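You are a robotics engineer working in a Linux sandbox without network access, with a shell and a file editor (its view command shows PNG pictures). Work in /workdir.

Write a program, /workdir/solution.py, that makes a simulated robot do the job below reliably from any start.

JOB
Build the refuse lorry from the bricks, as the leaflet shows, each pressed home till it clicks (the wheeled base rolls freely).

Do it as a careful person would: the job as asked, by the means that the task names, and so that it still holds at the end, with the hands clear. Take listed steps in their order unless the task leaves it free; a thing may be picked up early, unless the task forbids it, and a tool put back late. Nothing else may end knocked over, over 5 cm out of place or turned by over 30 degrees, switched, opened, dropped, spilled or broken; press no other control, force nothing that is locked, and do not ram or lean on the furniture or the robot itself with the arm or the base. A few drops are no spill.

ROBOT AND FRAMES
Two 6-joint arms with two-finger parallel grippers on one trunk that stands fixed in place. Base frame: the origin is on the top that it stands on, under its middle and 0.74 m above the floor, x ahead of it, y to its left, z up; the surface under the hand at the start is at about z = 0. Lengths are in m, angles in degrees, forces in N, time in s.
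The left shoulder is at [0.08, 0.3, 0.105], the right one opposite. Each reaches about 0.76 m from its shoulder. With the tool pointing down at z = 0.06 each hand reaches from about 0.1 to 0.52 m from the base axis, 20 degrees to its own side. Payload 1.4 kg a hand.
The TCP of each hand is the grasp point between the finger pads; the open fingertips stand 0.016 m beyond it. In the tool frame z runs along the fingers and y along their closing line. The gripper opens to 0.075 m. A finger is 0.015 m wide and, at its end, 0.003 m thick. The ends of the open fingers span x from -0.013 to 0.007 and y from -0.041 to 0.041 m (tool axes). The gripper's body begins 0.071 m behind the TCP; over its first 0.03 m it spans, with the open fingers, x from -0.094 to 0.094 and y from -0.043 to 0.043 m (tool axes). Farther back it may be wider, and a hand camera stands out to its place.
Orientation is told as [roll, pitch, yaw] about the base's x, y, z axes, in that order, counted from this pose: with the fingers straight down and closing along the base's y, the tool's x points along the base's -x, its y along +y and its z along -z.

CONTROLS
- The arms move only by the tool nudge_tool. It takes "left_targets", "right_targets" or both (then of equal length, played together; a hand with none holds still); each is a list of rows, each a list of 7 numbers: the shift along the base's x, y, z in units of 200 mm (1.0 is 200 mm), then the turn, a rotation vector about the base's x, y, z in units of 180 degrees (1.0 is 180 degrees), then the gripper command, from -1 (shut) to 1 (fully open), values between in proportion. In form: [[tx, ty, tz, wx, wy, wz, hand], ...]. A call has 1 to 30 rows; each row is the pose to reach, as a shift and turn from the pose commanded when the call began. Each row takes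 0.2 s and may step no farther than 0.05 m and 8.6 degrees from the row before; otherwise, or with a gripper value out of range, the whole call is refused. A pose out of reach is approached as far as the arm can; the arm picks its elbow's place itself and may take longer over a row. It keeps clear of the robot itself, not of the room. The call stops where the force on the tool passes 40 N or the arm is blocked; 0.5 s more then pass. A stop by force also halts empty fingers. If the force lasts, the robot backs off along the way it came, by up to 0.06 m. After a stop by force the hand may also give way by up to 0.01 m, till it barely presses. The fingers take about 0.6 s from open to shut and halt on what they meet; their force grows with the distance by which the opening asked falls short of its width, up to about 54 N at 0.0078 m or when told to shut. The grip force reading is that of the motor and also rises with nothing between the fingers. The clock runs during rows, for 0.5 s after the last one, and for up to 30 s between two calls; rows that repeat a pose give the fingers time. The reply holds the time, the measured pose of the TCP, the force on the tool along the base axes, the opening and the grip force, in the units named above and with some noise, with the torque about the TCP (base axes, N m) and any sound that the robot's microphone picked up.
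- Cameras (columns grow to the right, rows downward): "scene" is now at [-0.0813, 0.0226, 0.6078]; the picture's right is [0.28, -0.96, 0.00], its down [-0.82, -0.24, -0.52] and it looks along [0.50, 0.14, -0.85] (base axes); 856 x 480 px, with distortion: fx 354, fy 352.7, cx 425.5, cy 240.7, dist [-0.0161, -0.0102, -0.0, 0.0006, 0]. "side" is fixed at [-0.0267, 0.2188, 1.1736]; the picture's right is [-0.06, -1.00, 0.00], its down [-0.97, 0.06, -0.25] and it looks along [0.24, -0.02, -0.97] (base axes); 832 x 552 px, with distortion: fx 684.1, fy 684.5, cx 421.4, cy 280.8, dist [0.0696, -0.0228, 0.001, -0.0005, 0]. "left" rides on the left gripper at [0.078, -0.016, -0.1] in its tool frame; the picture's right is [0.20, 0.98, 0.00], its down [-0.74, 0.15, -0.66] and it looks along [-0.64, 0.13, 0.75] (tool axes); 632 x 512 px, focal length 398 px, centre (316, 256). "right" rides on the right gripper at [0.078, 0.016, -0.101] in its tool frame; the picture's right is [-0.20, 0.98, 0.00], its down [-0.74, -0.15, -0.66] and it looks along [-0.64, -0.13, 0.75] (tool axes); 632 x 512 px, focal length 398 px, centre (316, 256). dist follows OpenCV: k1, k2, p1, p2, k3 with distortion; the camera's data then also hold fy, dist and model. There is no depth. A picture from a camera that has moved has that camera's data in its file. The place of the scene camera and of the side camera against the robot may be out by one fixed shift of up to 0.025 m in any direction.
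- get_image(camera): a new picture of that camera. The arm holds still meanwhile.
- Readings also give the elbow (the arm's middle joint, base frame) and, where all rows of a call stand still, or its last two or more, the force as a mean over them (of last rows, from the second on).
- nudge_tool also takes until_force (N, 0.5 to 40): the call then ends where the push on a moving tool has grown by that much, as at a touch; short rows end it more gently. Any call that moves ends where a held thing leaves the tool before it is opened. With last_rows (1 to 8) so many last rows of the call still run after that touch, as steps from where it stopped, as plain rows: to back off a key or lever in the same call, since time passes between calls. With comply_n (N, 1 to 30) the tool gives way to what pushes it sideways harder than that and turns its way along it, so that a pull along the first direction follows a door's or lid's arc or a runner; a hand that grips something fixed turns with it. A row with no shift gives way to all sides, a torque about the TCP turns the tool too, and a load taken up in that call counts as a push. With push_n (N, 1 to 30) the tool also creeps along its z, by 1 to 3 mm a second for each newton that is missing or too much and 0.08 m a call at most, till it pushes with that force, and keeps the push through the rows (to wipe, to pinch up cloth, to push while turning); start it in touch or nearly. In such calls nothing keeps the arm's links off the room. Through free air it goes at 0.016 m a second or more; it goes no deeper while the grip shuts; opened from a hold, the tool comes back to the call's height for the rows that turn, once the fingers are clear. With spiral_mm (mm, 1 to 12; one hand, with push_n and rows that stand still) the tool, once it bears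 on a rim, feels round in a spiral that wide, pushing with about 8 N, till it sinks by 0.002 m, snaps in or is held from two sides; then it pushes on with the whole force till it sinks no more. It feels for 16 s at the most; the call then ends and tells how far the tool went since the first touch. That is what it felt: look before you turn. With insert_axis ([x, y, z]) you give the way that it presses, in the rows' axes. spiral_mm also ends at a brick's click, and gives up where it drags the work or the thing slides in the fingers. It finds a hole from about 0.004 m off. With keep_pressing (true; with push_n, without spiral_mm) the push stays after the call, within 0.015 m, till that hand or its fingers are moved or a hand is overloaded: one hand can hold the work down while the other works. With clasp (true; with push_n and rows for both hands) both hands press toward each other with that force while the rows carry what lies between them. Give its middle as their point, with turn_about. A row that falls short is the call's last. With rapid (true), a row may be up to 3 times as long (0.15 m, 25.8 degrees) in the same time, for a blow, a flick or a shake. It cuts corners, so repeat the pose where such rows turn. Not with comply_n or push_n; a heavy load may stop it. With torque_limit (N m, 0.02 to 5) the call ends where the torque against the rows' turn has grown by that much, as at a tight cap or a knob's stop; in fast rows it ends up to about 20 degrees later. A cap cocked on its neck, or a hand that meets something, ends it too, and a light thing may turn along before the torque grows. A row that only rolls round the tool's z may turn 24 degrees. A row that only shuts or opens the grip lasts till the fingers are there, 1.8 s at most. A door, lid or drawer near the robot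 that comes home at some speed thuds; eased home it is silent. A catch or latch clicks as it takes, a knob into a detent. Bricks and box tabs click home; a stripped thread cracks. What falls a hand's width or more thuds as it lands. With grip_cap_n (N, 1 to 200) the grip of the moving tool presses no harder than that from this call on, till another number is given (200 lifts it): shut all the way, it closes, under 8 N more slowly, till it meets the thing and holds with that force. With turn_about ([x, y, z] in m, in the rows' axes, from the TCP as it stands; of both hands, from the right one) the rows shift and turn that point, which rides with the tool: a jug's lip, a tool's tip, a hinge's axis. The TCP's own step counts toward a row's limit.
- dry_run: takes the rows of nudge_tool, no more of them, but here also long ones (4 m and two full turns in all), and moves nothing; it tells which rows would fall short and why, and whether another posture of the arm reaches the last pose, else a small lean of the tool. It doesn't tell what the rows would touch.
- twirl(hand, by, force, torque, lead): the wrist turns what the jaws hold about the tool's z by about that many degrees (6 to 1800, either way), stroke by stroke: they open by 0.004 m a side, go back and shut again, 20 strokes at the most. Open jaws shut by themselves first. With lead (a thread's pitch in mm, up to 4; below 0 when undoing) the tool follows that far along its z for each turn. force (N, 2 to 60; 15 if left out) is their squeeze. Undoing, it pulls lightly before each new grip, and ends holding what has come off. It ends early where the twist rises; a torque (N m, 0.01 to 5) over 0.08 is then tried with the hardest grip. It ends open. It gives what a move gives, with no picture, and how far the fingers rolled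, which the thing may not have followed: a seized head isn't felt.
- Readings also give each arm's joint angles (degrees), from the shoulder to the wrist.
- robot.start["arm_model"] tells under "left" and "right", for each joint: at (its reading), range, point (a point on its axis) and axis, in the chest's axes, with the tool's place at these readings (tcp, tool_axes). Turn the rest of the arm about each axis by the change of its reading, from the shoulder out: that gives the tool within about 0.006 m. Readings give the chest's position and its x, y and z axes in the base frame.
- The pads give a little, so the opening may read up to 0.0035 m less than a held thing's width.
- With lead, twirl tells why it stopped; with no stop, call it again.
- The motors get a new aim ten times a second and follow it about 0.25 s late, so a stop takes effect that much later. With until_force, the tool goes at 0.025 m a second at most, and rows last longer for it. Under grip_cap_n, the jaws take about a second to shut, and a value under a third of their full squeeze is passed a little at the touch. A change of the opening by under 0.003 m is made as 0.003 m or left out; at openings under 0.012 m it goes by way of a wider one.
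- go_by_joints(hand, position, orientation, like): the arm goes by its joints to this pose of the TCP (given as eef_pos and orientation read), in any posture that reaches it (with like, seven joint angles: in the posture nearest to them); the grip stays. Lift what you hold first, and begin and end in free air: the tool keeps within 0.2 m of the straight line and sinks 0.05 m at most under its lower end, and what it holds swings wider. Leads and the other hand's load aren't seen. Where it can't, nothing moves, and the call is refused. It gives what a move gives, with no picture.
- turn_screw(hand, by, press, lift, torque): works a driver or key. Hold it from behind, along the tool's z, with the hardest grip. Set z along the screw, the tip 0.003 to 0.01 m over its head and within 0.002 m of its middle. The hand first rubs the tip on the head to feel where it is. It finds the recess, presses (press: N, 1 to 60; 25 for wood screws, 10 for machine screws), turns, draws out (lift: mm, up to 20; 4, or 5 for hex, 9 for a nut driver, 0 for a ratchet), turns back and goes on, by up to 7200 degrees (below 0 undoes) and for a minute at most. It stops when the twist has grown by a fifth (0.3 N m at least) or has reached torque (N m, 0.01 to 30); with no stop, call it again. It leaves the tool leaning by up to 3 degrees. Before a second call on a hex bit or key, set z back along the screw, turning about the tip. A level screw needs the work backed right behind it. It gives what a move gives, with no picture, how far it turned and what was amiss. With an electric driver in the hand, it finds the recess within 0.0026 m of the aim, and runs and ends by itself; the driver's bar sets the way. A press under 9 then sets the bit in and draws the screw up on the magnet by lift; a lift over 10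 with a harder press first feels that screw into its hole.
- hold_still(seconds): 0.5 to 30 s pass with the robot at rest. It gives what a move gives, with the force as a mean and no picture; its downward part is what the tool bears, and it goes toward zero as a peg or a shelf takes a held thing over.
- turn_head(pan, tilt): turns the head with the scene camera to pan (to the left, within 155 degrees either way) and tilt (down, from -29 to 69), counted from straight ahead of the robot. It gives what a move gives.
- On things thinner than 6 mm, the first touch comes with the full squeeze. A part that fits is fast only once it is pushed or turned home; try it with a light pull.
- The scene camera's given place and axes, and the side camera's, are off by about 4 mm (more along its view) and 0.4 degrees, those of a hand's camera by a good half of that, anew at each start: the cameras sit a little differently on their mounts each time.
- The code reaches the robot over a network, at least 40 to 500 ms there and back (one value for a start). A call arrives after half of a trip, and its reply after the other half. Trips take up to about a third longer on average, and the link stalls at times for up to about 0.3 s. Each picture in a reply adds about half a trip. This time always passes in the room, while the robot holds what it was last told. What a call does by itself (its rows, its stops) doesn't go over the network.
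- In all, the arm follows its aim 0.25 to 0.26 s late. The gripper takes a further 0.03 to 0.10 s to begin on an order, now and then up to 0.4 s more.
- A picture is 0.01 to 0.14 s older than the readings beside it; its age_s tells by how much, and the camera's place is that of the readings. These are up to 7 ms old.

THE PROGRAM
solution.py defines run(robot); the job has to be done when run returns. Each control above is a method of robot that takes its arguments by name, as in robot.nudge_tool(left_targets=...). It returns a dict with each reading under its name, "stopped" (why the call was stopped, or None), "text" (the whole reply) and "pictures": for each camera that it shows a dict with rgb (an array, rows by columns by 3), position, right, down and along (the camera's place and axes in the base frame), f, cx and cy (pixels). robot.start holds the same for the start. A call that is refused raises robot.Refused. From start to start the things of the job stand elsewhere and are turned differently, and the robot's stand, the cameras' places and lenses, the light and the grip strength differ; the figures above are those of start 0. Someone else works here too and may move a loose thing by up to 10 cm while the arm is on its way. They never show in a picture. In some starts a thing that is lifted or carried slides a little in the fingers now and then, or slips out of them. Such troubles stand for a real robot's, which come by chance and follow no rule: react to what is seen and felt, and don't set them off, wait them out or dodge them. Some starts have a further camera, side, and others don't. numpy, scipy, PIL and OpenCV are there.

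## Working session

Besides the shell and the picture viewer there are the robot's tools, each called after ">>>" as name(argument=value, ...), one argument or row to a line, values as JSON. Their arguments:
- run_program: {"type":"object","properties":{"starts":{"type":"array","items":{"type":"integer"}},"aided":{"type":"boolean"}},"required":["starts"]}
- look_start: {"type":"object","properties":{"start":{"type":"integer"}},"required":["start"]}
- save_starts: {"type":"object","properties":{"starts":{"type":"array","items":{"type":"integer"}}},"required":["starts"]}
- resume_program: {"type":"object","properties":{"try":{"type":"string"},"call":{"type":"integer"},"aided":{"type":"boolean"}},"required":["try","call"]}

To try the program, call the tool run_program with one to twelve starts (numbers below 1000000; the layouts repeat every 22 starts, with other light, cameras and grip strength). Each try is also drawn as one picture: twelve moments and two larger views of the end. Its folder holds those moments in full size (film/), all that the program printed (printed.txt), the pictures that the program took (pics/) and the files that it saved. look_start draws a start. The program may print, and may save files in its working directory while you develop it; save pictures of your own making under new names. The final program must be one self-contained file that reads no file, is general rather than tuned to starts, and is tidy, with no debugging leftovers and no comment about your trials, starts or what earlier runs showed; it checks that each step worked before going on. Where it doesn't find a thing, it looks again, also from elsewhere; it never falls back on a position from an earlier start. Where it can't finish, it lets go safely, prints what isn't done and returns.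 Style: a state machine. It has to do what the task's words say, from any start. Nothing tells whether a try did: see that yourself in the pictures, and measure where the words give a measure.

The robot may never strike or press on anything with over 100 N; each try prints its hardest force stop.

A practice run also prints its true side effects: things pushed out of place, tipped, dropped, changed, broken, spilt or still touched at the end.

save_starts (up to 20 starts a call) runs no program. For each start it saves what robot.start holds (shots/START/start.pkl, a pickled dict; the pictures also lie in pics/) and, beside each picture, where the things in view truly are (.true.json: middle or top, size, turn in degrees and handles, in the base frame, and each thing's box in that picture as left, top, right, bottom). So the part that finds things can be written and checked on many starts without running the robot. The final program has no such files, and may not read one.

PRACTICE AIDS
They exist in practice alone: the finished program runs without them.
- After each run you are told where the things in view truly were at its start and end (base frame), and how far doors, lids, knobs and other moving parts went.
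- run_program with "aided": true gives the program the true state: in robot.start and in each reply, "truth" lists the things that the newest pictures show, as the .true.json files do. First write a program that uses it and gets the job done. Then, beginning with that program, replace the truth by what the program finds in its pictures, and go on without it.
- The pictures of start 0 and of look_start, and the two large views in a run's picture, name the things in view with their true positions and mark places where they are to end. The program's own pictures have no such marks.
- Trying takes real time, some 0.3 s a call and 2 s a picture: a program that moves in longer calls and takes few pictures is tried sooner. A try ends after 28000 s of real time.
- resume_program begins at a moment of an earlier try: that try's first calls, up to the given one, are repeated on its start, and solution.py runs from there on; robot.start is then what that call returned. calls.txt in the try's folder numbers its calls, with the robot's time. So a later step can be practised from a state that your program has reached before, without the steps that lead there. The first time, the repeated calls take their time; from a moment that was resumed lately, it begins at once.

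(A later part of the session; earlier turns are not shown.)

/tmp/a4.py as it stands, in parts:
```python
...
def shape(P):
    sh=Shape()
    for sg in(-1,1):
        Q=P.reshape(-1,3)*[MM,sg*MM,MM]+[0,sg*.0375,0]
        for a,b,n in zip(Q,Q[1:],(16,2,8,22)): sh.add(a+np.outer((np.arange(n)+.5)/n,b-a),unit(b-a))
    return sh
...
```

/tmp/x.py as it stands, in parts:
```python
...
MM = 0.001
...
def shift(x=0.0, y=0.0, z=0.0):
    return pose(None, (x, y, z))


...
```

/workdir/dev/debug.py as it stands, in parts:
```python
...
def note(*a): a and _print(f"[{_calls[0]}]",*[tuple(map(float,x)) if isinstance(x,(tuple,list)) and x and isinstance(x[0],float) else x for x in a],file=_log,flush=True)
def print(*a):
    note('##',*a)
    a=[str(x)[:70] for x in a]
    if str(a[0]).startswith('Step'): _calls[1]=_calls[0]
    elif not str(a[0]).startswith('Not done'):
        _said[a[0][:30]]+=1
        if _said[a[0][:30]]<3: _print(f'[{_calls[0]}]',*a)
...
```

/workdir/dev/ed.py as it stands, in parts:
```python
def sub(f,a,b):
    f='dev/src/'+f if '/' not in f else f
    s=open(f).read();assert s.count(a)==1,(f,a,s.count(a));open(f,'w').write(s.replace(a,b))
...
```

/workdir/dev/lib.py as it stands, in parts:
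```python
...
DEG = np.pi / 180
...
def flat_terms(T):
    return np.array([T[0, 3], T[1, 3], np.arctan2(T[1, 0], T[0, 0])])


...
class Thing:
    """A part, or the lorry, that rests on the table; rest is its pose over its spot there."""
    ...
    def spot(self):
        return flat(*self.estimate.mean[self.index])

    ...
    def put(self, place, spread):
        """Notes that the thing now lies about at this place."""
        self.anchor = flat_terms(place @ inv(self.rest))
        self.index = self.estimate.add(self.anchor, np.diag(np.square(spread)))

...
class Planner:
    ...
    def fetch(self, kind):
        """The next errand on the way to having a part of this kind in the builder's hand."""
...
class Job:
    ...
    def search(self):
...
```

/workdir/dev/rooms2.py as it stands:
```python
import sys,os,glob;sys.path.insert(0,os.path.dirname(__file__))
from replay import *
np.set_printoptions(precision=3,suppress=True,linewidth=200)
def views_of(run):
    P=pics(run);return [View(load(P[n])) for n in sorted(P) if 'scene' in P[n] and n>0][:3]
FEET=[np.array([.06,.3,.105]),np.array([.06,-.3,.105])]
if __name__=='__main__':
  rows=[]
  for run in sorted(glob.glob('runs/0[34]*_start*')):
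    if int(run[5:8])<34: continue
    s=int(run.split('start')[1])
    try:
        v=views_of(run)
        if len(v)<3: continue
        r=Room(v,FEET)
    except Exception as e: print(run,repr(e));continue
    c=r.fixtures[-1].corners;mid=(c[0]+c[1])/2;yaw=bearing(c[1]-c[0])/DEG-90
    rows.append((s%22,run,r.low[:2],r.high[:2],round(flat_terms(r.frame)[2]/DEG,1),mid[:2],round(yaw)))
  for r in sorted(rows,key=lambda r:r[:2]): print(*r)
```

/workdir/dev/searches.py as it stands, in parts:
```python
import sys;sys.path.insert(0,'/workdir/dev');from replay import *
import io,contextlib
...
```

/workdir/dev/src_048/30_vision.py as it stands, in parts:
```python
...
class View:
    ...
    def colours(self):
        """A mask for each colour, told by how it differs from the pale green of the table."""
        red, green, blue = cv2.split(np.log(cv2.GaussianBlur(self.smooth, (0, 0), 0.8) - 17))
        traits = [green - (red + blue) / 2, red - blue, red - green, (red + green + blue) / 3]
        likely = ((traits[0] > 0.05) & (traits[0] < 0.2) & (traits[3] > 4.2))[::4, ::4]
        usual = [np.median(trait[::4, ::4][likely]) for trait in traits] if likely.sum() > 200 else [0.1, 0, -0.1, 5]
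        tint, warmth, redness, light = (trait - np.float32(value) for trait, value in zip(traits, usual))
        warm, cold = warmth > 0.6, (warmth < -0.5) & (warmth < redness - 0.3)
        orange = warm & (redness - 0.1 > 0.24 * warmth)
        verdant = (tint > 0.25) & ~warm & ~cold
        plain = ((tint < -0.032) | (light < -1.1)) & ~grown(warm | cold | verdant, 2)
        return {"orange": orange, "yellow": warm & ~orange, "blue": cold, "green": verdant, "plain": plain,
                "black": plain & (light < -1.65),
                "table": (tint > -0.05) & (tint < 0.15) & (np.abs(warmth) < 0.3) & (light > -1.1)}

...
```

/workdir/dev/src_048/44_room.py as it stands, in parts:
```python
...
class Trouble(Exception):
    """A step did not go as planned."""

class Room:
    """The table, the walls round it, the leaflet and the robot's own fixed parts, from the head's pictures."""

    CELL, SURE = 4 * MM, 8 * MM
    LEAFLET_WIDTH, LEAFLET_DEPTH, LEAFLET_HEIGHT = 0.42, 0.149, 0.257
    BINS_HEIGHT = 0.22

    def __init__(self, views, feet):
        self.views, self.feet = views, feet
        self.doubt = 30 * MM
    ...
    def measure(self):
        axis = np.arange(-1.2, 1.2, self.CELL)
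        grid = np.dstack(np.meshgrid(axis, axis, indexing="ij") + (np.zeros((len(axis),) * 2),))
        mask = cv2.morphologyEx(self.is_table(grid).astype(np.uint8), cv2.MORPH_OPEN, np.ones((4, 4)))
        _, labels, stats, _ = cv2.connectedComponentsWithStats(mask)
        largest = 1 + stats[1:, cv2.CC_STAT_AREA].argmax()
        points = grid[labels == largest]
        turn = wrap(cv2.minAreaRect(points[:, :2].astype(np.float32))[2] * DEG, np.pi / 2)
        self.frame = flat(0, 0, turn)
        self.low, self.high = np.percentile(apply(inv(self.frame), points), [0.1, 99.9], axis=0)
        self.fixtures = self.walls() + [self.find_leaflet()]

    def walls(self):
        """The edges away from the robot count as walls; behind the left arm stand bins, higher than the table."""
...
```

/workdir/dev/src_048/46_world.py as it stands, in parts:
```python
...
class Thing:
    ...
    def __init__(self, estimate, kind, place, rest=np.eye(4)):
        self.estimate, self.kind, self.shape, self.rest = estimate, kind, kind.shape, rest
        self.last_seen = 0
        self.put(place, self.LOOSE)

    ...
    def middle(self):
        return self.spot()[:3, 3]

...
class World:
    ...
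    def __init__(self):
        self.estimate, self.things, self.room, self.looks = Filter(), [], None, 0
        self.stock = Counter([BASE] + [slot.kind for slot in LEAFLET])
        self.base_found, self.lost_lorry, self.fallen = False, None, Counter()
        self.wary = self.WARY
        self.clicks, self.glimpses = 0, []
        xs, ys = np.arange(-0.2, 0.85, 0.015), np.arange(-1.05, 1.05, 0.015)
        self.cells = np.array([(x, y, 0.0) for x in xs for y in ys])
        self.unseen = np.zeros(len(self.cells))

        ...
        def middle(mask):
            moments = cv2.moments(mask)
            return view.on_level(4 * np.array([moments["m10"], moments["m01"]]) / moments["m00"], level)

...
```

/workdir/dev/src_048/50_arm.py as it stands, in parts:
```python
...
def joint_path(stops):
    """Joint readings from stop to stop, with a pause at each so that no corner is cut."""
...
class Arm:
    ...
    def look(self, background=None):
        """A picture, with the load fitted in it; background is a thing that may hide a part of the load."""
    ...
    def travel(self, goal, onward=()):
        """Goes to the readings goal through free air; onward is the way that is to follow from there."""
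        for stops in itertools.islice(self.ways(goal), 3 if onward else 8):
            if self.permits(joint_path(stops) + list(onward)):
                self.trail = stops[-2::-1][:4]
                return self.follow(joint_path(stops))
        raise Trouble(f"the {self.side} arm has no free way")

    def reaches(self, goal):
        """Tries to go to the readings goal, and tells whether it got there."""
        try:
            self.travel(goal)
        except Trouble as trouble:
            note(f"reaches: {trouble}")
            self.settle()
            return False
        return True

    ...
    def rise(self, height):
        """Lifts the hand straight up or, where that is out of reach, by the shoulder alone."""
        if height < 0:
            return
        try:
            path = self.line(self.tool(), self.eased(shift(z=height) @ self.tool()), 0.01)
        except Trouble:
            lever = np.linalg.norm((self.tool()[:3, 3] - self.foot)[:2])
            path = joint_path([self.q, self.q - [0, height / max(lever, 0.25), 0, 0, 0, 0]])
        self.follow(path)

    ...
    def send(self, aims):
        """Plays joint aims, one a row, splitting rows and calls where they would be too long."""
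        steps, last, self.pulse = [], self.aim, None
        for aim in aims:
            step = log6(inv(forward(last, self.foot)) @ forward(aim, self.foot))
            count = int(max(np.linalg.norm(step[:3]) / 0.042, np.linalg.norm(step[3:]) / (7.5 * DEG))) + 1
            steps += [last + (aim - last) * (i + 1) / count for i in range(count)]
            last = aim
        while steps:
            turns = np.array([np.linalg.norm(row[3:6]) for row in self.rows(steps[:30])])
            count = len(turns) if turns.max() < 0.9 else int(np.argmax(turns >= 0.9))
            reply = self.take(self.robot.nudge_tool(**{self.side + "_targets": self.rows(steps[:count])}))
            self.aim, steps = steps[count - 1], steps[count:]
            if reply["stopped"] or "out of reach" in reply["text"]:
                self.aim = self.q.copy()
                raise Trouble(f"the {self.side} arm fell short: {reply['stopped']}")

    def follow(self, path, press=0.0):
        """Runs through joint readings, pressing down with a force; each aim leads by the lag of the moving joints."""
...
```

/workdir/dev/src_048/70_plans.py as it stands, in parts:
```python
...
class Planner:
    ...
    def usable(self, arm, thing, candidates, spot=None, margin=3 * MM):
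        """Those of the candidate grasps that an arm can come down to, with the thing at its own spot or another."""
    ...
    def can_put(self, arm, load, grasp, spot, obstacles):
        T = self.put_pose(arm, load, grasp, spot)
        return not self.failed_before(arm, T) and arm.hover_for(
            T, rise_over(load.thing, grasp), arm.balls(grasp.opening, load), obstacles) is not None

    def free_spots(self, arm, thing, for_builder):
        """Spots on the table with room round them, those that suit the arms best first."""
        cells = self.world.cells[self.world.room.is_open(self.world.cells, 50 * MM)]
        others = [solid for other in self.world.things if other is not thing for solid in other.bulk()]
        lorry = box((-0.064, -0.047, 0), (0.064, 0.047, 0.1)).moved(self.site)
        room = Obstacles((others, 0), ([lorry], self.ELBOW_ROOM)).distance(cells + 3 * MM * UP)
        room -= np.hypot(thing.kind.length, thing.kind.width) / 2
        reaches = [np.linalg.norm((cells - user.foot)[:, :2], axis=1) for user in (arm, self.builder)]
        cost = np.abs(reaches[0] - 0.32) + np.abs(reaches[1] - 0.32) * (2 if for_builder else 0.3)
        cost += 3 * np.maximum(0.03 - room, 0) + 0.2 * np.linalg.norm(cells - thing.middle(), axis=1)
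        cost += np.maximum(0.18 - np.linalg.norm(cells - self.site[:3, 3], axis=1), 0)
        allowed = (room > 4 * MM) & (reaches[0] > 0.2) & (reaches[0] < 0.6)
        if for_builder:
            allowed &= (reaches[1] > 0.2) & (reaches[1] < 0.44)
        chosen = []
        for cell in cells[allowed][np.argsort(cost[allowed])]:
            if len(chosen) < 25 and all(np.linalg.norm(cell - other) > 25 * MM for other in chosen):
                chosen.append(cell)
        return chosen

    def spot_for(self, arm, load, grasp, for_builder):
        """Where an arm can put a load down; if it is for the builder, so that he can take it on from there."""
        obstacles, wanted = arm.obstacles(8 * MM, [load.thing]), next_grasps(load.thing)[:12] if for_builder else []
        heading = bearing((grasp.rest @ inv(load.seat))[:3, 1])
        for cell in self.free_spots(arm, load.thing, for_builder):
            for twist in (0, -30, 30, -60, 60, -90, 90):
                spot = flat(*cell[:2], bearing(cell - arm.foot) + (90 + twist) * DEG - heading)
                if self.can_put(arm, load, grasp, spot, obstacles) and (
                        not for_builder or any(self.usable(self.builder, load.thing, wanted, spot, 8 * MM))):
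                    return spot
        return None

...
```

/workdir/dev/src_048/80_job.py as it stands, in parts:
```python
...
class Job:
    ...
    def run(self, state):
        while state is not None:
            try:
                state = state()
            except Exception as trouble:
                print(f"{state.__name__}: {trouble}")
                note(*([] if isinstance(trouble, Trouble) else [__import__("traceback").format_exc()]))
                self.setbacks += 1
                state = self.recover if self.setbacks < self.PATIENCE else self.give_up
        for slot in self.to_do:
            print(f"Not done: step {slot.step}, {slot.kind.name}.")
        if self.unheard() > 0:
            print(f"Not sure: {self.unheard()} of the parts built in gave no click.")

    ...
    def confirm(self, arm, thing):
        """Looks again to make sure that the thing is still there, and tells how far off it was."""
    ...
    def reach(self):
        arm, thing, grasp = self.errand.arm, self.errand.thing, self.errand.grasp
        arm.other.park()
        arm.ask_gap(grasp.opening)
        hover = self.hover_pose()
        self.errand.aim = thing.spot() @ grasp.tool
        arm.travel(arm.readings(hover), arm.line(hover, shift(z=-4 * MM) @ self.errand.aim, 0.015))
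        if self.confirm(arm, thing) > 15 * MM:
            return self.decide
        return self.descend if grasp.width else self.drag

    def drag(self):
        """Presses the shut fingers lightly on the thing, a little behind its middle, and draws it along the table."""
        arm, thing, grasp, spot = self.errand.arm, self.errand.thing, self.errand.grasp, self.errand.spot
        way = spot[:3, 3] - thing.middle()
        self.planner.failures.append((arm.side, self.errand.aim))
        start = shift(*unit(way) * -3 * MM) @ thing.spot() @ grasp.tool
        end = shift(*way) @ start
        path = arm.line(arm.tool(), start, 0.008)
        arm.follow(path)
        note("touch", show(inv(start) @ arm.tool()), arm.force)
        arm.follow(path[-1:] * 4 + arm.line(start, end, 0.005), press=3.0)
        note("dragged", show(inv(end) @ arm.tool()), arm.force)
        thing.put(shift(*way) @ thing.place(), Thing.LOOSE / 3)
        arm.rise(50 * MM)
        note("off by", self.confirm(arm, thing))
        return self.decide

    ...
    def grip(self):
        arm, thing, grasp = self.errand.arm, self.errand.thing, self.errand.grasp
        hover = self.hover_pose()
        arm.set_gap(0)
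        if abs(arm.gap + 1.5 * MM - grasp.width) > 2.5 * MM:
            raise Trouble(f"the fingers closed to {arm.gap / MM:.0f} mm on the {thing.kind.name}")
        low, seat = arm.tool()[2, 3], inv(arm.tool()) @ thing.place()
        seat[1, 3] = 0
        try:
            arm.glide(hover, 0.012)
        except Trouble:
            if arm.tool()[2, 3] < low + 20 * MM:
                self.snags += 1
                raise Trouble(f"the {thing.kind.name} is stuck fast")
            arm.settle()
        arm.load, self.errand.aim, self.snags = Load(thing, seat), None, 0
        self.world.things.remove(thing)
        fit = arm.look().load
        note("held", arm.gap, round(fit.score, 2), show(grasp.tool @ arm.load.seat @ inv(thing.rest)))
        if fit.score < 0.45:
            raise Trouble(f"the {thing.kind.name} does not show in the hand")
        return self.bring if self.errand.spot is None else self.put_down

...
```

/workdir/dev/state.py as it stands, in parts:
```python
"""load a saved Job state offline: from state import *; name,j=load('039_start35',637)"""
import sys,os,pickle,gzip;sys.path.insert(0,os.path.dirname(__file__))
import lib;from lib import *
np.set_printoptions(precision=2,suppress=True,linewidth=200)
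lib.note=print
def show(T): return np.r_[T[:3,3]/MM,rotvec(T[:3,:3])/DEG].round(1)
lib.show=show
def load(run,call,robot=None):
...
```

```bash
cd /workdir; grep -ho "fell short: .*" runs/04[068]_*/printed.txt runs/04[068]_*/notes.txt | sed -E 's/[0-9]+/N/g; s/(left|right)/S/g' | sort | uniq -c | sort -rn; echo; for r in runs/04[068]_*; do n=$(grep -c "!! " $r/notes.txt); [ $n -gt 0 ] && echo $r $n; done; cat dev/debug.py
```

```text
    149 fell short: None
     30 fell short: stopped in row N (S hand): the force on the tool passed its limit at N N (the readings are from after the stop); the commanded pose is now the measured one
     14 fell short: stopped in row N (S hand): the held thing S the tool; the commanded pose is now the measured one
      7 fell short: stopped in row N (S hand): the hel
      7 fell short: stopped in row N (S hand): the arm was blocked (forearm on something outside); the commanded pose is now the measured one
      2 fell short: stopped in row N (S hand): the held 
      2 fell short: stopped in row N (S hand): the h
      2 fell short: stopped in row N (S hand): the fo
      2 fell short: stopped in row N (S hand): the arm was blocked (hand on something outside); the commanded pose is now the measured one
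      1 fell short: stopped in row N (S hand): the held
      1 fell short: stopped in row N (S hand): the force
      1 fell short: stopped in row N (S hand): the 

runs/040_start47 2
runs/040_start50 2
runs/040_start53 4
runs/040_start58 4
runs/040_start60 25
runs/040_start63 2
runs/040_start65 3
runs/046_start103 1
runs/046_start104 6
runs/046_start105 1
runs/046_start107 2
runs/046_start108 3
runs/046_start110 1
runs/046_start111 2
runs/048_start112 1
runs/048_start113 3
runs/048_start116 2
runs/048_start117 1
runs/048_start118 3
runs/048_start122 121
import pickle,time
np.set_printoptions(precision=2,suppress=True,linewidth=200,legacy='1.25')
def show(T): return np.r_[T[:3,3]/MM,rotvec(T[:3,:3])/DEG].round(1)
_log=open('notes.txt','w');_calls=[0,60]
_print=print;_said=Counter()
def note(*a): a and _print(f"[{_calls[0]}]",*[tuple(map(float,x)) if isinstance(x,(tuple,list)) and x and isinstance(x[0],float) else x for x in a],file=_log,flush=True)
def print(*a):
    note('##',*a)
    a=[str(x)[:70] for x in a]
    if str(a[0]).startswith('Step'): _calls[1]=_calls[0]
    elif not str(a[0]).startswith('Not done'):
        _said[a[0][:30]]+=1
        if _said[a[0][:30]]<3: _print(f'[{_calls[0]}]',*a)
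SAVE=('bring','inspect','recover')
RESUME=None
_fixed={id(x):i for i,x in enumerate(KINDS+LEAFLET+[k.shape for k in KINDS])}
class _P(pickle.Pickler):
    def persistent_id(s,o): return 'robot' if isinstance(o,_Counted) else _fixed.get(id(o))
def _save(j,name):
    views=j.world.room.views if j.world.room else None
    try:
        if views:
            import copy,gzip
            j.world.room.views=[copy.copy(v) for v in views]
            for v in j.world.room.views: v.rgb=v.smooth=None
        import gzip
        with gzip.open(f'state_{_calls[0]}.pkl','wb',1) as f: _P(f).dump((name,j))
    except Exception as e: note('save failed',repr(e))
    finally:
        if views: j.world.room.views=views
def _load(path,robot):
    fixed=KINDS+LEAFLET+[k.shape for k in KINDS]
    class U(pickle.Unpickler):
        def persistent_load(s,p): return robot if p=='robot' else fixed[p]
        def find_class(s,m,n): return globals()[n] if isinstance(globals().get(n),type) and globals()[n].__module__==Job.__module__ else super().find_class(m,n)
    return U(__import__('gzip').open(path,'rb')).load()
def _wrap(name):
    f=getattr(Job,name)
    def g(self):
        e=self.errand
        note('>',name,round(time.process_time()),*((e.arm.side,e.thing.kind.name,flat_terms(e.thing.spot())*[1,1,1/DEG],'tilt',round(np.arccos(-e.grasp.tool[2,2])/DEG),'w',e.grasp.width,'to',None if e.spot is None else flat_terms(e.spot)*[1,1,1/DEG]) if name=='reach' else ()))
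        if name in SAVE: _save(self,name)
        r=f(self)
        if name=='study_base': pickle.dump(dict(heads=[(v.rgb,v.camera,v.focal,v.centre) for v in self.world.room.views],things=[(t.kind.name,t.place()) for t in self.world.things]),open('map.pkl','wb'))
        return r
    g.__name__=name;setattr(Job,name,g)
for _n in 'view_room search study_base decide prepare_site reach drag descend grip put_down bring lower align press start_over try_lifting tamp release inspect recover finish'.split():
    if hasattr(Job,_n): _wrap(_n)
class _Cap(BaseException): pass
class _Counted:
    def __init__(s,r): s._r=r
    def __getattr__(s,n):
        f=getattr(s._r,n)
        if n in('start','Refused'): return f
        def g(**k):
            _calls[0]+=1
            if _calls[0]-_calls[1]>300: raise _Cap
            r=f(**k)
            if 'heard' in r.get('text',''): note('  ',n,[l for l in r['text'].split('\n') if 'heard' in l])
            if n=='dry_run' and 'every row is in reach' not in r['text']: note('  dry',len(list(k.values())[0]),[l[:200] for l in r['text'].split('\n') if 'row' in l][:1])
            if r.get('stopped') or (n!='dry_run' and 'out of reach' in r['text']): note('!!',n,[l for l in r['text'].split('\n') if not l.startswith(('left_','right_','chest','head','truth'))])
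            return r
        return g
def run(robot):
    import sys,types
    if Job.__module__ not in sys.modules or getattr(sys.modules[Job.__module__],'Job',None) is not Job:
        m=types.ModuleType('lorry_mod');m.__dict__.update(globals());sys.modules['lorry_mod']=m
        for c in [c for c in globals().values() if isinstance(c,type) and c.__module__==Job.__module__]: c.__module__='lorry_mod'
    if RESUME:
        name,j=_load('/workdir/runs/%s/state_%d.pkl'%RESUME,_Counted(robot));_calls[:]=RESUME[1],RESUME[1]
        return _go(j,name)
    pickle.dump({k:(v if k!='pictures' else {c:{a:b for a,b in p.items() if a!='rgb'} for c,p in v.items()}) for k,v in robot.start.items()},open('start.pkl','wb'))
    _go(Job(_Counted(robot)),'view_room')
def _go(j,name):
    try: j.run(getattr(j,name))
    except _Cap: _print('CAP')
    _print('placed',20-len(j.to_do),'clicks',j.world.clicks,'calls',_calls[0],'cpu',round(time.process_time()))
```

```bash
cd /workdir; for r in runs/04[68]_*; do n=$(grep -c "fell short: None" $r/notes.txt); [ $n -gt 0 ] && echo $r $n; done; grep -h -B1 "fell short: None" runs/04[68]_start1{0,1}*/notes.txt | cut -c1-420 | head -30; grep -h "held thing" runs/04[068]_*/notes.txt | grep "##" | cut -c1-60
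```

```text
runs/046_start104 3
runs/046_start105 1
runs/046_start107 2
runs/046_start110 1
runs/048_start113 3
runs/048_start118 3
runs/048_start122 106
[819] !! nudge_tool ['t: 1708.9', "left hand out of reach, approached as far as the arm can: row 3 (row 3: the arm would meet the robot's body; short by 0.005 m and 0.0 degrees)", "left joints allow a turn about the tool's z of: [40.0, -20.0]", 'stops so far: 1, the hardest at 46 N']
[819] ## descend: the left arm fell short: None
--
[846] !! nudge_tool ['t: 1752.7', "left hand out of reach, approached as far as the arm can: row 7 (row 7: the arm would meet the robot's body; short by 0.005 m and 0.0 degrees)", "left joints allow a turn about the tool's z of: [0.0, -30.0]", 'stops so far: 2, the hardest at 48 N']
[846] ## drag: the left arm fell short: None
--
[853] !! nudge_tool ['t: 1762.1', "left hand out of reach, approached as far as the arm can: row 2 (row 2: the arm would meet the robot's body; short by 0.005 m and 0.0 degrees)", "left joints allow a turn about the tool's z of: [0.0, -10.0]", 'stops so far: 2, the hardest at 48 N']
[853] ## descend: the left arm fell short: None
--
[504] !! nudge_tool ['t: 818.1', "left hand out of reach, approached as far as the arm can: row 7 (row 7: the arm would meet the robot's body; short by 0.005 m and 0.0 degrees)", "left joints allow a turn about the tool's z of: [60.0, 0.0]"]
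[504] ## descend: the left arm fell short: None
--
[539] !! nudge_tool ['t: 865.4', "right hand out of reach, approached as far as the arm can: row 12 (row 12: the arm would meet the robot's body; short by 0.003 m and 1.0 degrees)", "right joints allow a turn about the tool's z of: [0.0, -30.0]"]
[539] ## reach: the right arm fell short: None
--
[928] !! nudge_tool ['t: 1489.9', "left hand out of reach, approached as far as the arm can: row 6 (row 6: the arm would meet the robot's body; short by 0.008 m and 0.0 degrees)", "left joints allow a turn about the tool's z of: [0.0, -40.0]"]
[928] ## descend: the left arm fell short: None
--
[440] !! nudge_tool ['t: 803.9', "left hand out of reach, approached as far as the arm can: row 5 (row 5: the arm would meet the robot's body; short by 0.006 m and 0.0 degrees)", "left joints allow a turn about the tool's z of: [0.0, -30.0]"]
[440] ## descend: the left arm fell short: None
--
[268] !! nudge_tool ['t: 481.4', "left hand out of reach, approached as far as the arm can: row 5 (row 5: the arm would meet the robot's body; short by 0.005 m and 0.0 degrees)", "left joints allow a turn about the tool's z of: [20.0, 0.0]"]
[268] ## descend: the left arm fell short: None
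--
[316] !! nudge_tool ['t: 567.9', "left hand out of reach, approached as far as the arm can: row 4 (row 4: the arm would meet the robot's body; short by 0.004 m and 0.0 degrees)", "left joints allow a turn about the tool's z of: [20.0, 0.0]"]
[316] ## descend: the left arm fell short: None
--
[327] !! nudge_tool ['t: 579.5', "left hand out of reach, approached as far as the arm can: row 2 (row 2: the arm would meet the robot's body; short by 0.004 m and 0.0 degrees)", "left joints allow a turn about the tool's z of: [20.0, 0.0]"]
[327] ## descend: the left arm fell short: None
--
[163] ## grip: the right arm fell short: stopped in row 6 (r
[654] ## grip: the left arm fell short: stopped in row 6 (le
[640] ## bring: the left arm fell short: stopped in row 10 (
[821] ## bring: the left arm fell short: stopped in row 12 (
[879] ## bring: the left arm fell short: stopped in row 14 (
[205] ## grip: the right arm fell short: stopped in row 6 (r
[164] ## grip: the left arm fell short: stopped in row 6 (le
[470] ## bring: the left arm fell short: stopped in row 10 (
[704] ## put_down: the left arm fell short: stopped in row 1
[393] ## put_down: the left arm fell short: stopped in row 8
[502] ## bring: the left arm fell short: stopped in row 11 (
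[789] ## bring: the left arm fell short: stopped in row 8 (l
[776] ## bring: the left arm fell short: stopped in row 18 (
[849] ## put_down: the left arm fell short: stopped in row 5
```

```bash
cd /workdir; cat > /tmp/e1.py <<'EOF'
import sys;sys.path.insert(0,'dev')
from ed import *
sub('30_vision.py','''        likely = ((traits[0] > 0.05) & (traits[0] < 0.2) & (traits[3] > 4.2))[::4, ::4]
        usual = [np.median(trait[::4, ::4][likely]) for trait in traits] if likely.sum() > 200 else [0.1, 0, -0.1, 5]
''','''        samples = np.array([trait[::4, ::4].ravel() for trait in traits])
        samples, usual = samples[:, (samples[0] > 0.04) & (samples[0] < 0.22) & (samples[3] > 4.2)], [0.1, 0, -0.1, 5]
        if samples.shape[1] > 200:
            # Under a green cast the walls are among the samples too; the table is the greener part.
            usual = np.median(samples[:, samples[0] > np.percentile(samples[0], 85) - 0.065], axis=1)
''')
sub('44_room.py','''class Room:
''','''class Bump(Trouble):
    """An arm was stopped by something that it met."""


class Room:
''')
sub('44_room.py','''        self.fixtures = self.walls()''','''        if not 0.5 < (self.high - self.low)[:2].min() <= (self.high - self.low)[:2].max() < 1.8:
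            raise Trouble("the table's edges are not clear to see")
        self.fixtures = self.walls()''')
sub('46_world.py','''        self.last_seen = 0
''','''        self.last_seen, self.taken_from = 0, []
''')
sub('46_world.py','''        self.clicks, self.glimpses = 0, []
''','''        self.clicks, self.bumps, self.glimpses = 0, 0, []
''')
sub('50_arm.py','''                return self.follow(joint_path(stops))
        raise Trouble(f"the {self.side} arm has no free way")
''','''                return self.cross([self.q] + joint_path(stops))
        raise Trouble(f"the {self.side} arm has no free way")

    def cross(self, path):
        """Follows a path that should be free; if the arm meets something after all, it goes back the way it came."""
        try:
            self.follow(path[1:])
        except Bump:
            self.world.bumps += 1
            self.follow(path[np.abs(path - self.q).max(1).argmin()::-1])
            raise
''')
sub('50_arm.py','''            self.travel(goal)
        except Trouble as trouble:
''','''            self.travel(goal)
        except Bump:
            raise
        except Trouble as trouble:
''')
sub('50_arm.py','''                raise Trouble(f"the {self.side} arm fell short: {reply['stopped']}")
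''','''                why = reply["stopped"] or "out of reach"
                raise (Bump if "force" in why or "blocked" in why else Trouble)(f"the {self.side} arm fell short: {why}")
''')
sub('70_plans.py','''        chosen = []
        for cell in cells[allowed]''','''        for point in thing.taken_from[-3:] + [thing.middle()] if for_builder else []:
            allowed &= np.linalg.norm(cells - point, axis=1) > 25 * MM
        chosen = []
        for cell in cells[allowed]''')
sub('70_plans.py','''        """Where an arm can put a load down; if it is for the builder, so that he can take it on from there."""
''','''        """Where an arm can put a load down; if it is for the builder, so that he can take it on from near there."""
''')
sub('70_plans.py','''                if self.can_put(arm, load, grasp, spot, obstacles) and (
                        not for_builder or any(self.usable(self.builder, load.thing, wanted, spot, 8 * MM))):
''','''                near = [shift(x * MM, y * MM) @ spot for x, y in ((-6, 0), (6, 0), (0, -6), (0, 6)) if for_builder]
                if self.can_put(arm, load, grasp, spot, obstacles) and all(
                        any(self.usable(self.builder, load.thing, wanted, other)) for other in near):
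''')
sub('80_job.py','''        self.world.things.remove(thing)
        fit = arm.look().load''','''        self.world.things.remove(thing)
        thing.taken_from.append(thing.middle())
        fit = arm.look().load''')
sub('80_job.py','''                state = self.recover if self.setbacks < self.PATIENCE else self.give_up
''','''                state = self.recover if self.setbacks < self.PATIENCE and self.world.bumps < 3 else self.give_up
''')
EOF
cat dev/ed.py; python3 /tmp/e1.py && OUT=/tmp/x.py python3 dev/build.py && python3 dev/rooms2.py | awk '$1==12||$1==15||$1==3||$1==1' ; ls runs/048_start115/state* runs/048_start119/state* | tr '\n' ' '
```

```text
def sub(f,a,b):
    f='dev/src/'+f if '/' not in f else f
    s=open(f).read();assert s.count(a)==1,(f,a,s.count(a));open(f,'w').write(s.replace(a,b))
def between_(f,a,b,new):
    """replace from the start of a up to (not including) b"""
    f='dev/src/'+f if '/' not in f else f
    s=open(f).read();assert s.count(a)==1,(f,a,s.count(a));i=s.index(a);j=s.index(b,i+1) if b else len(s);open(f,'w').write(s[:i]+new+s[j:])
1 runs/034_start23 [-0.049 -0.345] [0.748 0.828] 0.3 [0.523 0.269] 4
1 runs/040_start45 [-0.064 -0.348] [0.74 0.84] 0.0 [0.518 0.276] 3
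1 runs/046_start111 [-0.056 -0.336] [0.736 0.832] 0.0 [0.514 0.275] 3
3 runs/034_start25 [-0.108 -0.392] [0.684 0.784] 0.0 [0.488 0.176] 0
3 runs/040_start47 [-0.116 -0.396] [0.676 0.792] 0.0 [0.48  0.176] 0
3 runs/048_start113 [-0.116 -0.4  ] [0.68  0.788] 0.0 [0.48  0.172] 0
12 runs/034_start12 [-0.116 -0.68 ] [0.696 0.508] 0.0 [ 0.473 -0.144] 2
12 runs/039_start12 [-0.116 -0.68 ] [0.696 0.508] 0.0 [ 0.473 -0.144] 2
12 runs/046_start100 [-0.105 -0.679] [0.682 0.488] 0.3 [ 0.469 -0.152] 3
12 runs/048_start122 [-0.096 -0.688] [0.7   0.492] 0.0 [ 0.482 -0.155] 2
15 runs/046_start103 [-0.104 -0.688] [0.708 0.5  ] 0.0 [ 0.488 -0.084] 0
runs/048_start115/state_105.pkl runs/048_start115/state_126.pkl runs/048_start115/state_136.pkl runs/048_start115/state_159.pkl runs/048_start115/state_164.pkl runs/048_start115/state_197.pkl runs/048_start115/state_221.pkl runs/048_start115/state_253.pkl runs/048_start115/state_269.pkl runs/048_start115/state_280.pkl runs/048_start115/state_306.pkl runs/048_start115/state_335.pkl runs/048_start115/state_351.pkl runs/048_start115/state_379.pkl runs/048_start115/state_403.pkl runs/048_start115/state_427.pkl runs/048_start115/state_443.pkl runs/048_start115/state_476.pkl runs/048_start115/state_494.pkl runs/048_start115/state_519.pkl runs/048_start115/state_537.pkl runs/048_start115/state_547.pkl runs/048_start115/state_563.pkl runs/048_start115/state_575.pkl runs/048_start115/state_592.pkl runs/048_start115/state_617.pkl runs/048_start115/state_634.pkl runs/048_start115/state_642.pkl runs/048_start115/state_670.pkl runs/048_start115/state_693.pkl runs/048_start115/state_80.pkl runs/048_start115/state_94.pkl runs/048_start119/state_103.pkl runs/048_start119/state_117.pkl runs/048_start119/state_128.pkl runs/048_start119/state_151.pkl runs/048_start119/state_184.pkl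 runs/048_start119/state_202.pkl 
```

```bash
cd /workdir; for s in 115 119; do ls runs/048_start$s/state* | sed -E 's/.*state_([0-9]+).*/\1/' | sort -n | tail -2 | tr '\n' ' '; grep "> reach" runs/048_start$s/notes.txt | tail -22 | head -5 | cut -c1-160; done
cat > /tmp/t.py <<'EOF'
import sys,glob,re,time;sys.path.insert(0,'/workdir/dev')
from state import *
for run in ('048_start115','048_start119'):
    n=max(int(re.search(r'state_(\d+)',f)[1]) for f in glob.glob(f'/workdir/runs/{run}/state*'))
    name,j=load(run,n);print(run,n,name,j.to_do[0].kind.name)
    for t in j.world.things: t.taken_from=[]
    for a in j.arms: a.load=None
    j.planner.site=j.lorry.spot()
    for i in range(5):
        t0=time.time();e=j.planner.fetch(j.to_do[0].kind)
        print(' ',e.arm.side,e.thing.kind.name,flat_terms(e.thing.spot())*[1,1,1/DEG],'->',None if e.spot is None else flat_terms(e.spot)*[1,1,1/DEG],j.world.wary,round(time.time()-t0,1))
        if e.spot is None: break
        e.thing.taken_from.append(e.thing.middle());e.thing.put(shift(*np.random.normal(0,.002,2))@e.spot,Thing.LOOSE/10)
EOF
python3 /tmp/t.py
```

```text
670 693 [636] > reach 37 left grey tile [ 0.4   0.77 93.36] tilt 32 w 0.032 to [ 0.21  0.58 63.03]
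[646] > reach 38 left grey tile [ 0.4   0.77 93.33] tilt 40 w 0.032 to [ 0.21  0.58 63.03]
[660] > reach 38 left grey tile [ 0.21  0.59 63.04] tilt 0 w 0.064 to None
[705] > reach 40 right orange plate [ 0.49 -0.17 29.01] tilt 0 w 0.064 to [  0.16  -0.   -18.43]
[721] > reach 40 right orange plate [  0.16  -0.   -18.49] tilt 0 w 0.064 to [  0.16  -0.   -18.43]
184 202 [95] > reach 14 left green 2x4 brick [ 0.41  0.09 43.66] tilt 0 w 0.064 to None
[119] > reach 15 left green 2x4 brick [ 0.32  0.41 77.83] tilt 0 w 0.064 to None
[153] > reach 17 right black plate [  0.12  -0.06 154.55] tilt 24 w 0.032 to [  0.15  -0.09 -82.04]
[172] > reach 17 left black plate [  0.14  -0.09 -81.91] tilt 0 w 0.064 to None
[204] > reach 18 right black plate [  0.47  -0.14 165.9 ] tilt 0 w 0.064 to [  0.16  -0.   161.57]
048_start115 693 inspect orange plate
  right orange plate [ 0.49 -0.17 29.01] -> [ 0.16 -0.   11.57] 0.012 0.0
  left orange plate [ 0.16 -0.   11.57] -> None 0.012 0.0
048_start119 202 inspect black plate
  right black plate [  0.47  -0.14 165.91] -> [   0.16   -0.   -168.43] 0.012 0.0
  left black plate [   0.16    0.   -168.43] -> None 0.012 0.0
```

```bash
cd /workdir; cat dev/build.py; for r in 042 043 044 045; do echo == $r; cat runs/${r}_start60/printed.txt | cut -c1-220 | head -24; done; tail -40 runs/045_start60/solution.py | cut -c1-170
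```

```text
import sys,glob,os
here=os.path.dirname(os.path.abspath(__file__))
upto=int(os.environ.get('UPTO',99))
files=[f for f in sorted(glob.glob(here+'/src/[0-9][0-9]_*.py')) if int(os.path.basename(f)[:2])<=upto]
text=''.join(open(f).read() for f in files)
open(here+'/lib.py','w').write(text)
text=text.rstrip('\n')+'\n'+''.join('\n\n'+open(f).read() for f in sys.argv[1:])
open(os.environ.get('OUT',here+'/../solution.py'),'w').write(text)
== 042
[0.1021, 0.4326, 0.0236]
[0.1034, 0.4321, 0.0235] [5.6, 31.0, 77.6] [-8.1, -1.7, -0.3] 0.0148 None
[0.1047, 0.4319, 0.0235] [6.9, 31.4, 75.9] [-14.1, -2.6, -0.4] 0.0151 None
[0.1051, 0.4316, 0.0253] [7.1, 31.4, 75.6] [-17.8, -11.1, -21.0] 0.0151 None
== 043
(4, 20, 0)
[-0.4  1.  -0.1] [5.4, 34.2, 78.4] [-2.0, -11.2, -0.3] 0.0148 False
[-0.1  2.  -0.2] [5.5, 39.1, 78.4] [-5.0, -22.4, -6.1] 0.0148 False
[-0.1  1.7 -0.5] [5.3, 42.4, 78.2] [-2.0, -3.9, 1.1] 0.0148 True
[ 0.   1.5 -0.5] [5.3, 42.4, 78.2] [-0.6, 1.3, 0.5] 0.0148 False
(-20, 0, 0)
[-2.7  1.5 -0.5] [4.2, 41.6, 80.0] [10.7, 3.7, 1.3] 0.0148 False
[-4.8  0.7 -1.1] [2.2, 40.7, 83.5] [17.7, 1.0, 3.3] 0.0151 False
[-6.8 -0.4 -2.1] [-0.3, 40.6, 86.8] [23.2, 3.0, 3.5] 0.0158 False
[-10.1   0.   -2.5] [-1.8, 40.1, 89.1] [32.2, -3.8, 3.8] 0.0162 False
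[-8.  -1.  -2.1] [-2.2, 40.0, 91.5] [4.1, -0.8, 3.0] 0.0162 True
[-5.5 -1.6 -2. ] [0.1, 40.0, 93.1] [1.3, -1.5, -0.5] 0.0158 False
(30, 0, 0)
[-2.9 -1.8 -1.9] [4.0, 39.4, 89.9] [-12.2, -3.4, 0.3] 0.0148 False
[-0.5 -2.2 -1.9] [6.5, 40.0, 84.0] [-22.8, -4.4, 0.1] 0.0148 False
[-1.4 -1.6 -1.9] [8.4, 40.8, 81.3] [-4.1, 0.2, 1.8] 0.0151 True
[-1.8 -1.6 -1.7] [8.0, 40.8, 80.8] [-4.7, -2.1, -0.4] 0.0151 False
== 044
[-0.4  1.  -0.1] [5.4, 34.2, 78.4] [-2.0, -11.2, -0.3] 0.0148 False
[-0.1  2.  -0.2] [5.5, 39.1, 78.4] [-5.0, -22.4, -6.1] 0.0148 False
[ 0.   2.5 -0.2] [5.6, 41.2, 78.4] [-6.5, -28.1, -8.7] 0.0148 False
[-0.1  2.6  0. ] [5.5, 41.9, 78.5] [-5.5, -30.1, -10.9] 0.0148 False
[-0.2  2.8  0.1] [5.3, 42.0, 78.3] [-7.7, -30.4, -10.1] 0.0148 False
[ 0.7  1.6 -0.2] [6.0, 42.3, 78.3] [-2.6, -4.0, 1.9] 0.0148 True
[ 0.6  2.  -0.2] [5.2, 41.6, 79.0] [-1.9, 1.8, 1.5] 0.0148 False
[ 0.4  2.1 -1. ] [5.1, 41.5, 78.8] [-3.2, 2.1, 1.3] 0.0148 False
[ 0.3  2.2 -1.3] [5.1, 41.5, 79.0] [-2.8, -1.6, 0.1] 0.0148 False
== 045
[ 0.1 -0.1  0. ] [5.2, 31.0, 78.2] [-0.5, 0.6, 0.1] 0.0317 False
[-0.5 -3.6 18.5] [5.3, 31.9, 78.3] [0.0, -0.7, -1.4] 0.0317 False
[-1.6 -7.1 21.2] [5.2, 31.1, 78.2] [0.0, 2.2, -0.1] 0.0317 False
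[-1.1 -7.3 21.2] [5.1, 31.1, 78.3] [0.1, 2.0, -0.4] 0.0144 False
[ 1.4 -7.2 20.7] [10.2, 30.2, 79.9] [-8.0, 2.7, 0.2] 0.0148 False
[ 4.7 -7.5 21.7] [18.9, 28.9, 82.8] [-11.5, 1.0, 0.8] 0.0155 False
[ 8.1 -7.5 22.3] [27.0, 27.6, 84.9] [-14.3, 1.9, 0.2] 0.0158 False
[11.8 -8.3 22.4] [33.3, 27.4, 85.8] [-19.4, 0.7, -0.2] 0.0148 False
[16.  -7.8 23.8] [39.4, 28.3, 85.8] [-26.1, -0.9, -9.8] 0.014 False
[ 69.2 -26.4  25.5] [30.9, 29.2, 90.9] [-1.3, -0.3, 0.3] 0.0 True
[ 54.8 -24.5  25.5] [28.0, 30.8, 89.2] [2.0, 1.0, -1.5] 0.0 False
import numpy as np, cv2
def run(robot):
    p0=np.array(robot.start['left_eef_pos'])
    def say(r): print((1000*(r['left_eef_pos']-p0)).round(1),r['left_orientation'],r['left_contact_force'],r['left_finger_gap'],bool(r['stopped']))
    def go(d,w=(0,0,0),n=8,g=-1):
        d=np.array(d)/1000/0.2;w=np.array(w)/180
        rows=[[*(d*min(k/n,1)),*(w*min(k/n,1)),g] for k in range(1,n+4)]
        r=robot.nudge_tool(left_targets=[[float(x) for x in row] for row in rows]);say(r);return r
    go((0,0,0),g=-0.15);go((0,0,24),g=-0.15);go((-2,-10,0),g=-0.15);go((0,0,0));robot.get_image(camera='left')
    for s in (1,-1,1):
        for k in range(6):
            r=go((s*14,-s*3,0),(s*0.8,s*4,0))
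            if r['stopped']: break
            if abs(r['left_eef_pos'][0]-p0[0])>0.03: robot.get_image(camera='left');return
        robot.get_image(camera='left')
```

```bash
cd /workdir; cat > /tmp/e2.py <<'EOF'
import sys;sys.path.insert(0,'dev')
from ed import *
sub('80_job.py','''        note("off by", self.confirm(arm, thing))
''','''        self.confirm(arm, thing)
''')
sub('50_arm.py','''        except Trouble as trouble:
            note(f"reaches: {trouble}")
''','''        except Trouble:
            note("reaches:", __import__("sys").exc_info()[1])
''')
sub('dev/build.py','''text=text.rstrip''','''if not sys.argv[1:]:
    import re
    text=re.sub(r'(?m)^ *(note\\(|self\\.scores = ).*\\n','',text)
text=text.rstrip''')
EOF
python3 /tmp/e2.py; OUT=/tmp/final.py python3 dev/build.py; grep -n "note(\|show(\|scores" /tmp/final.py; python3 -m py_compile /tmp/final.py; python3 -m pyflakes /tmp/final.py 2>&1 | head; python3 dev/build.py dev/debug.py; rm -rf dev/src_049; cp -r dev/src dev/src_049
```

```text
python3.13: No module named pyflakes
```

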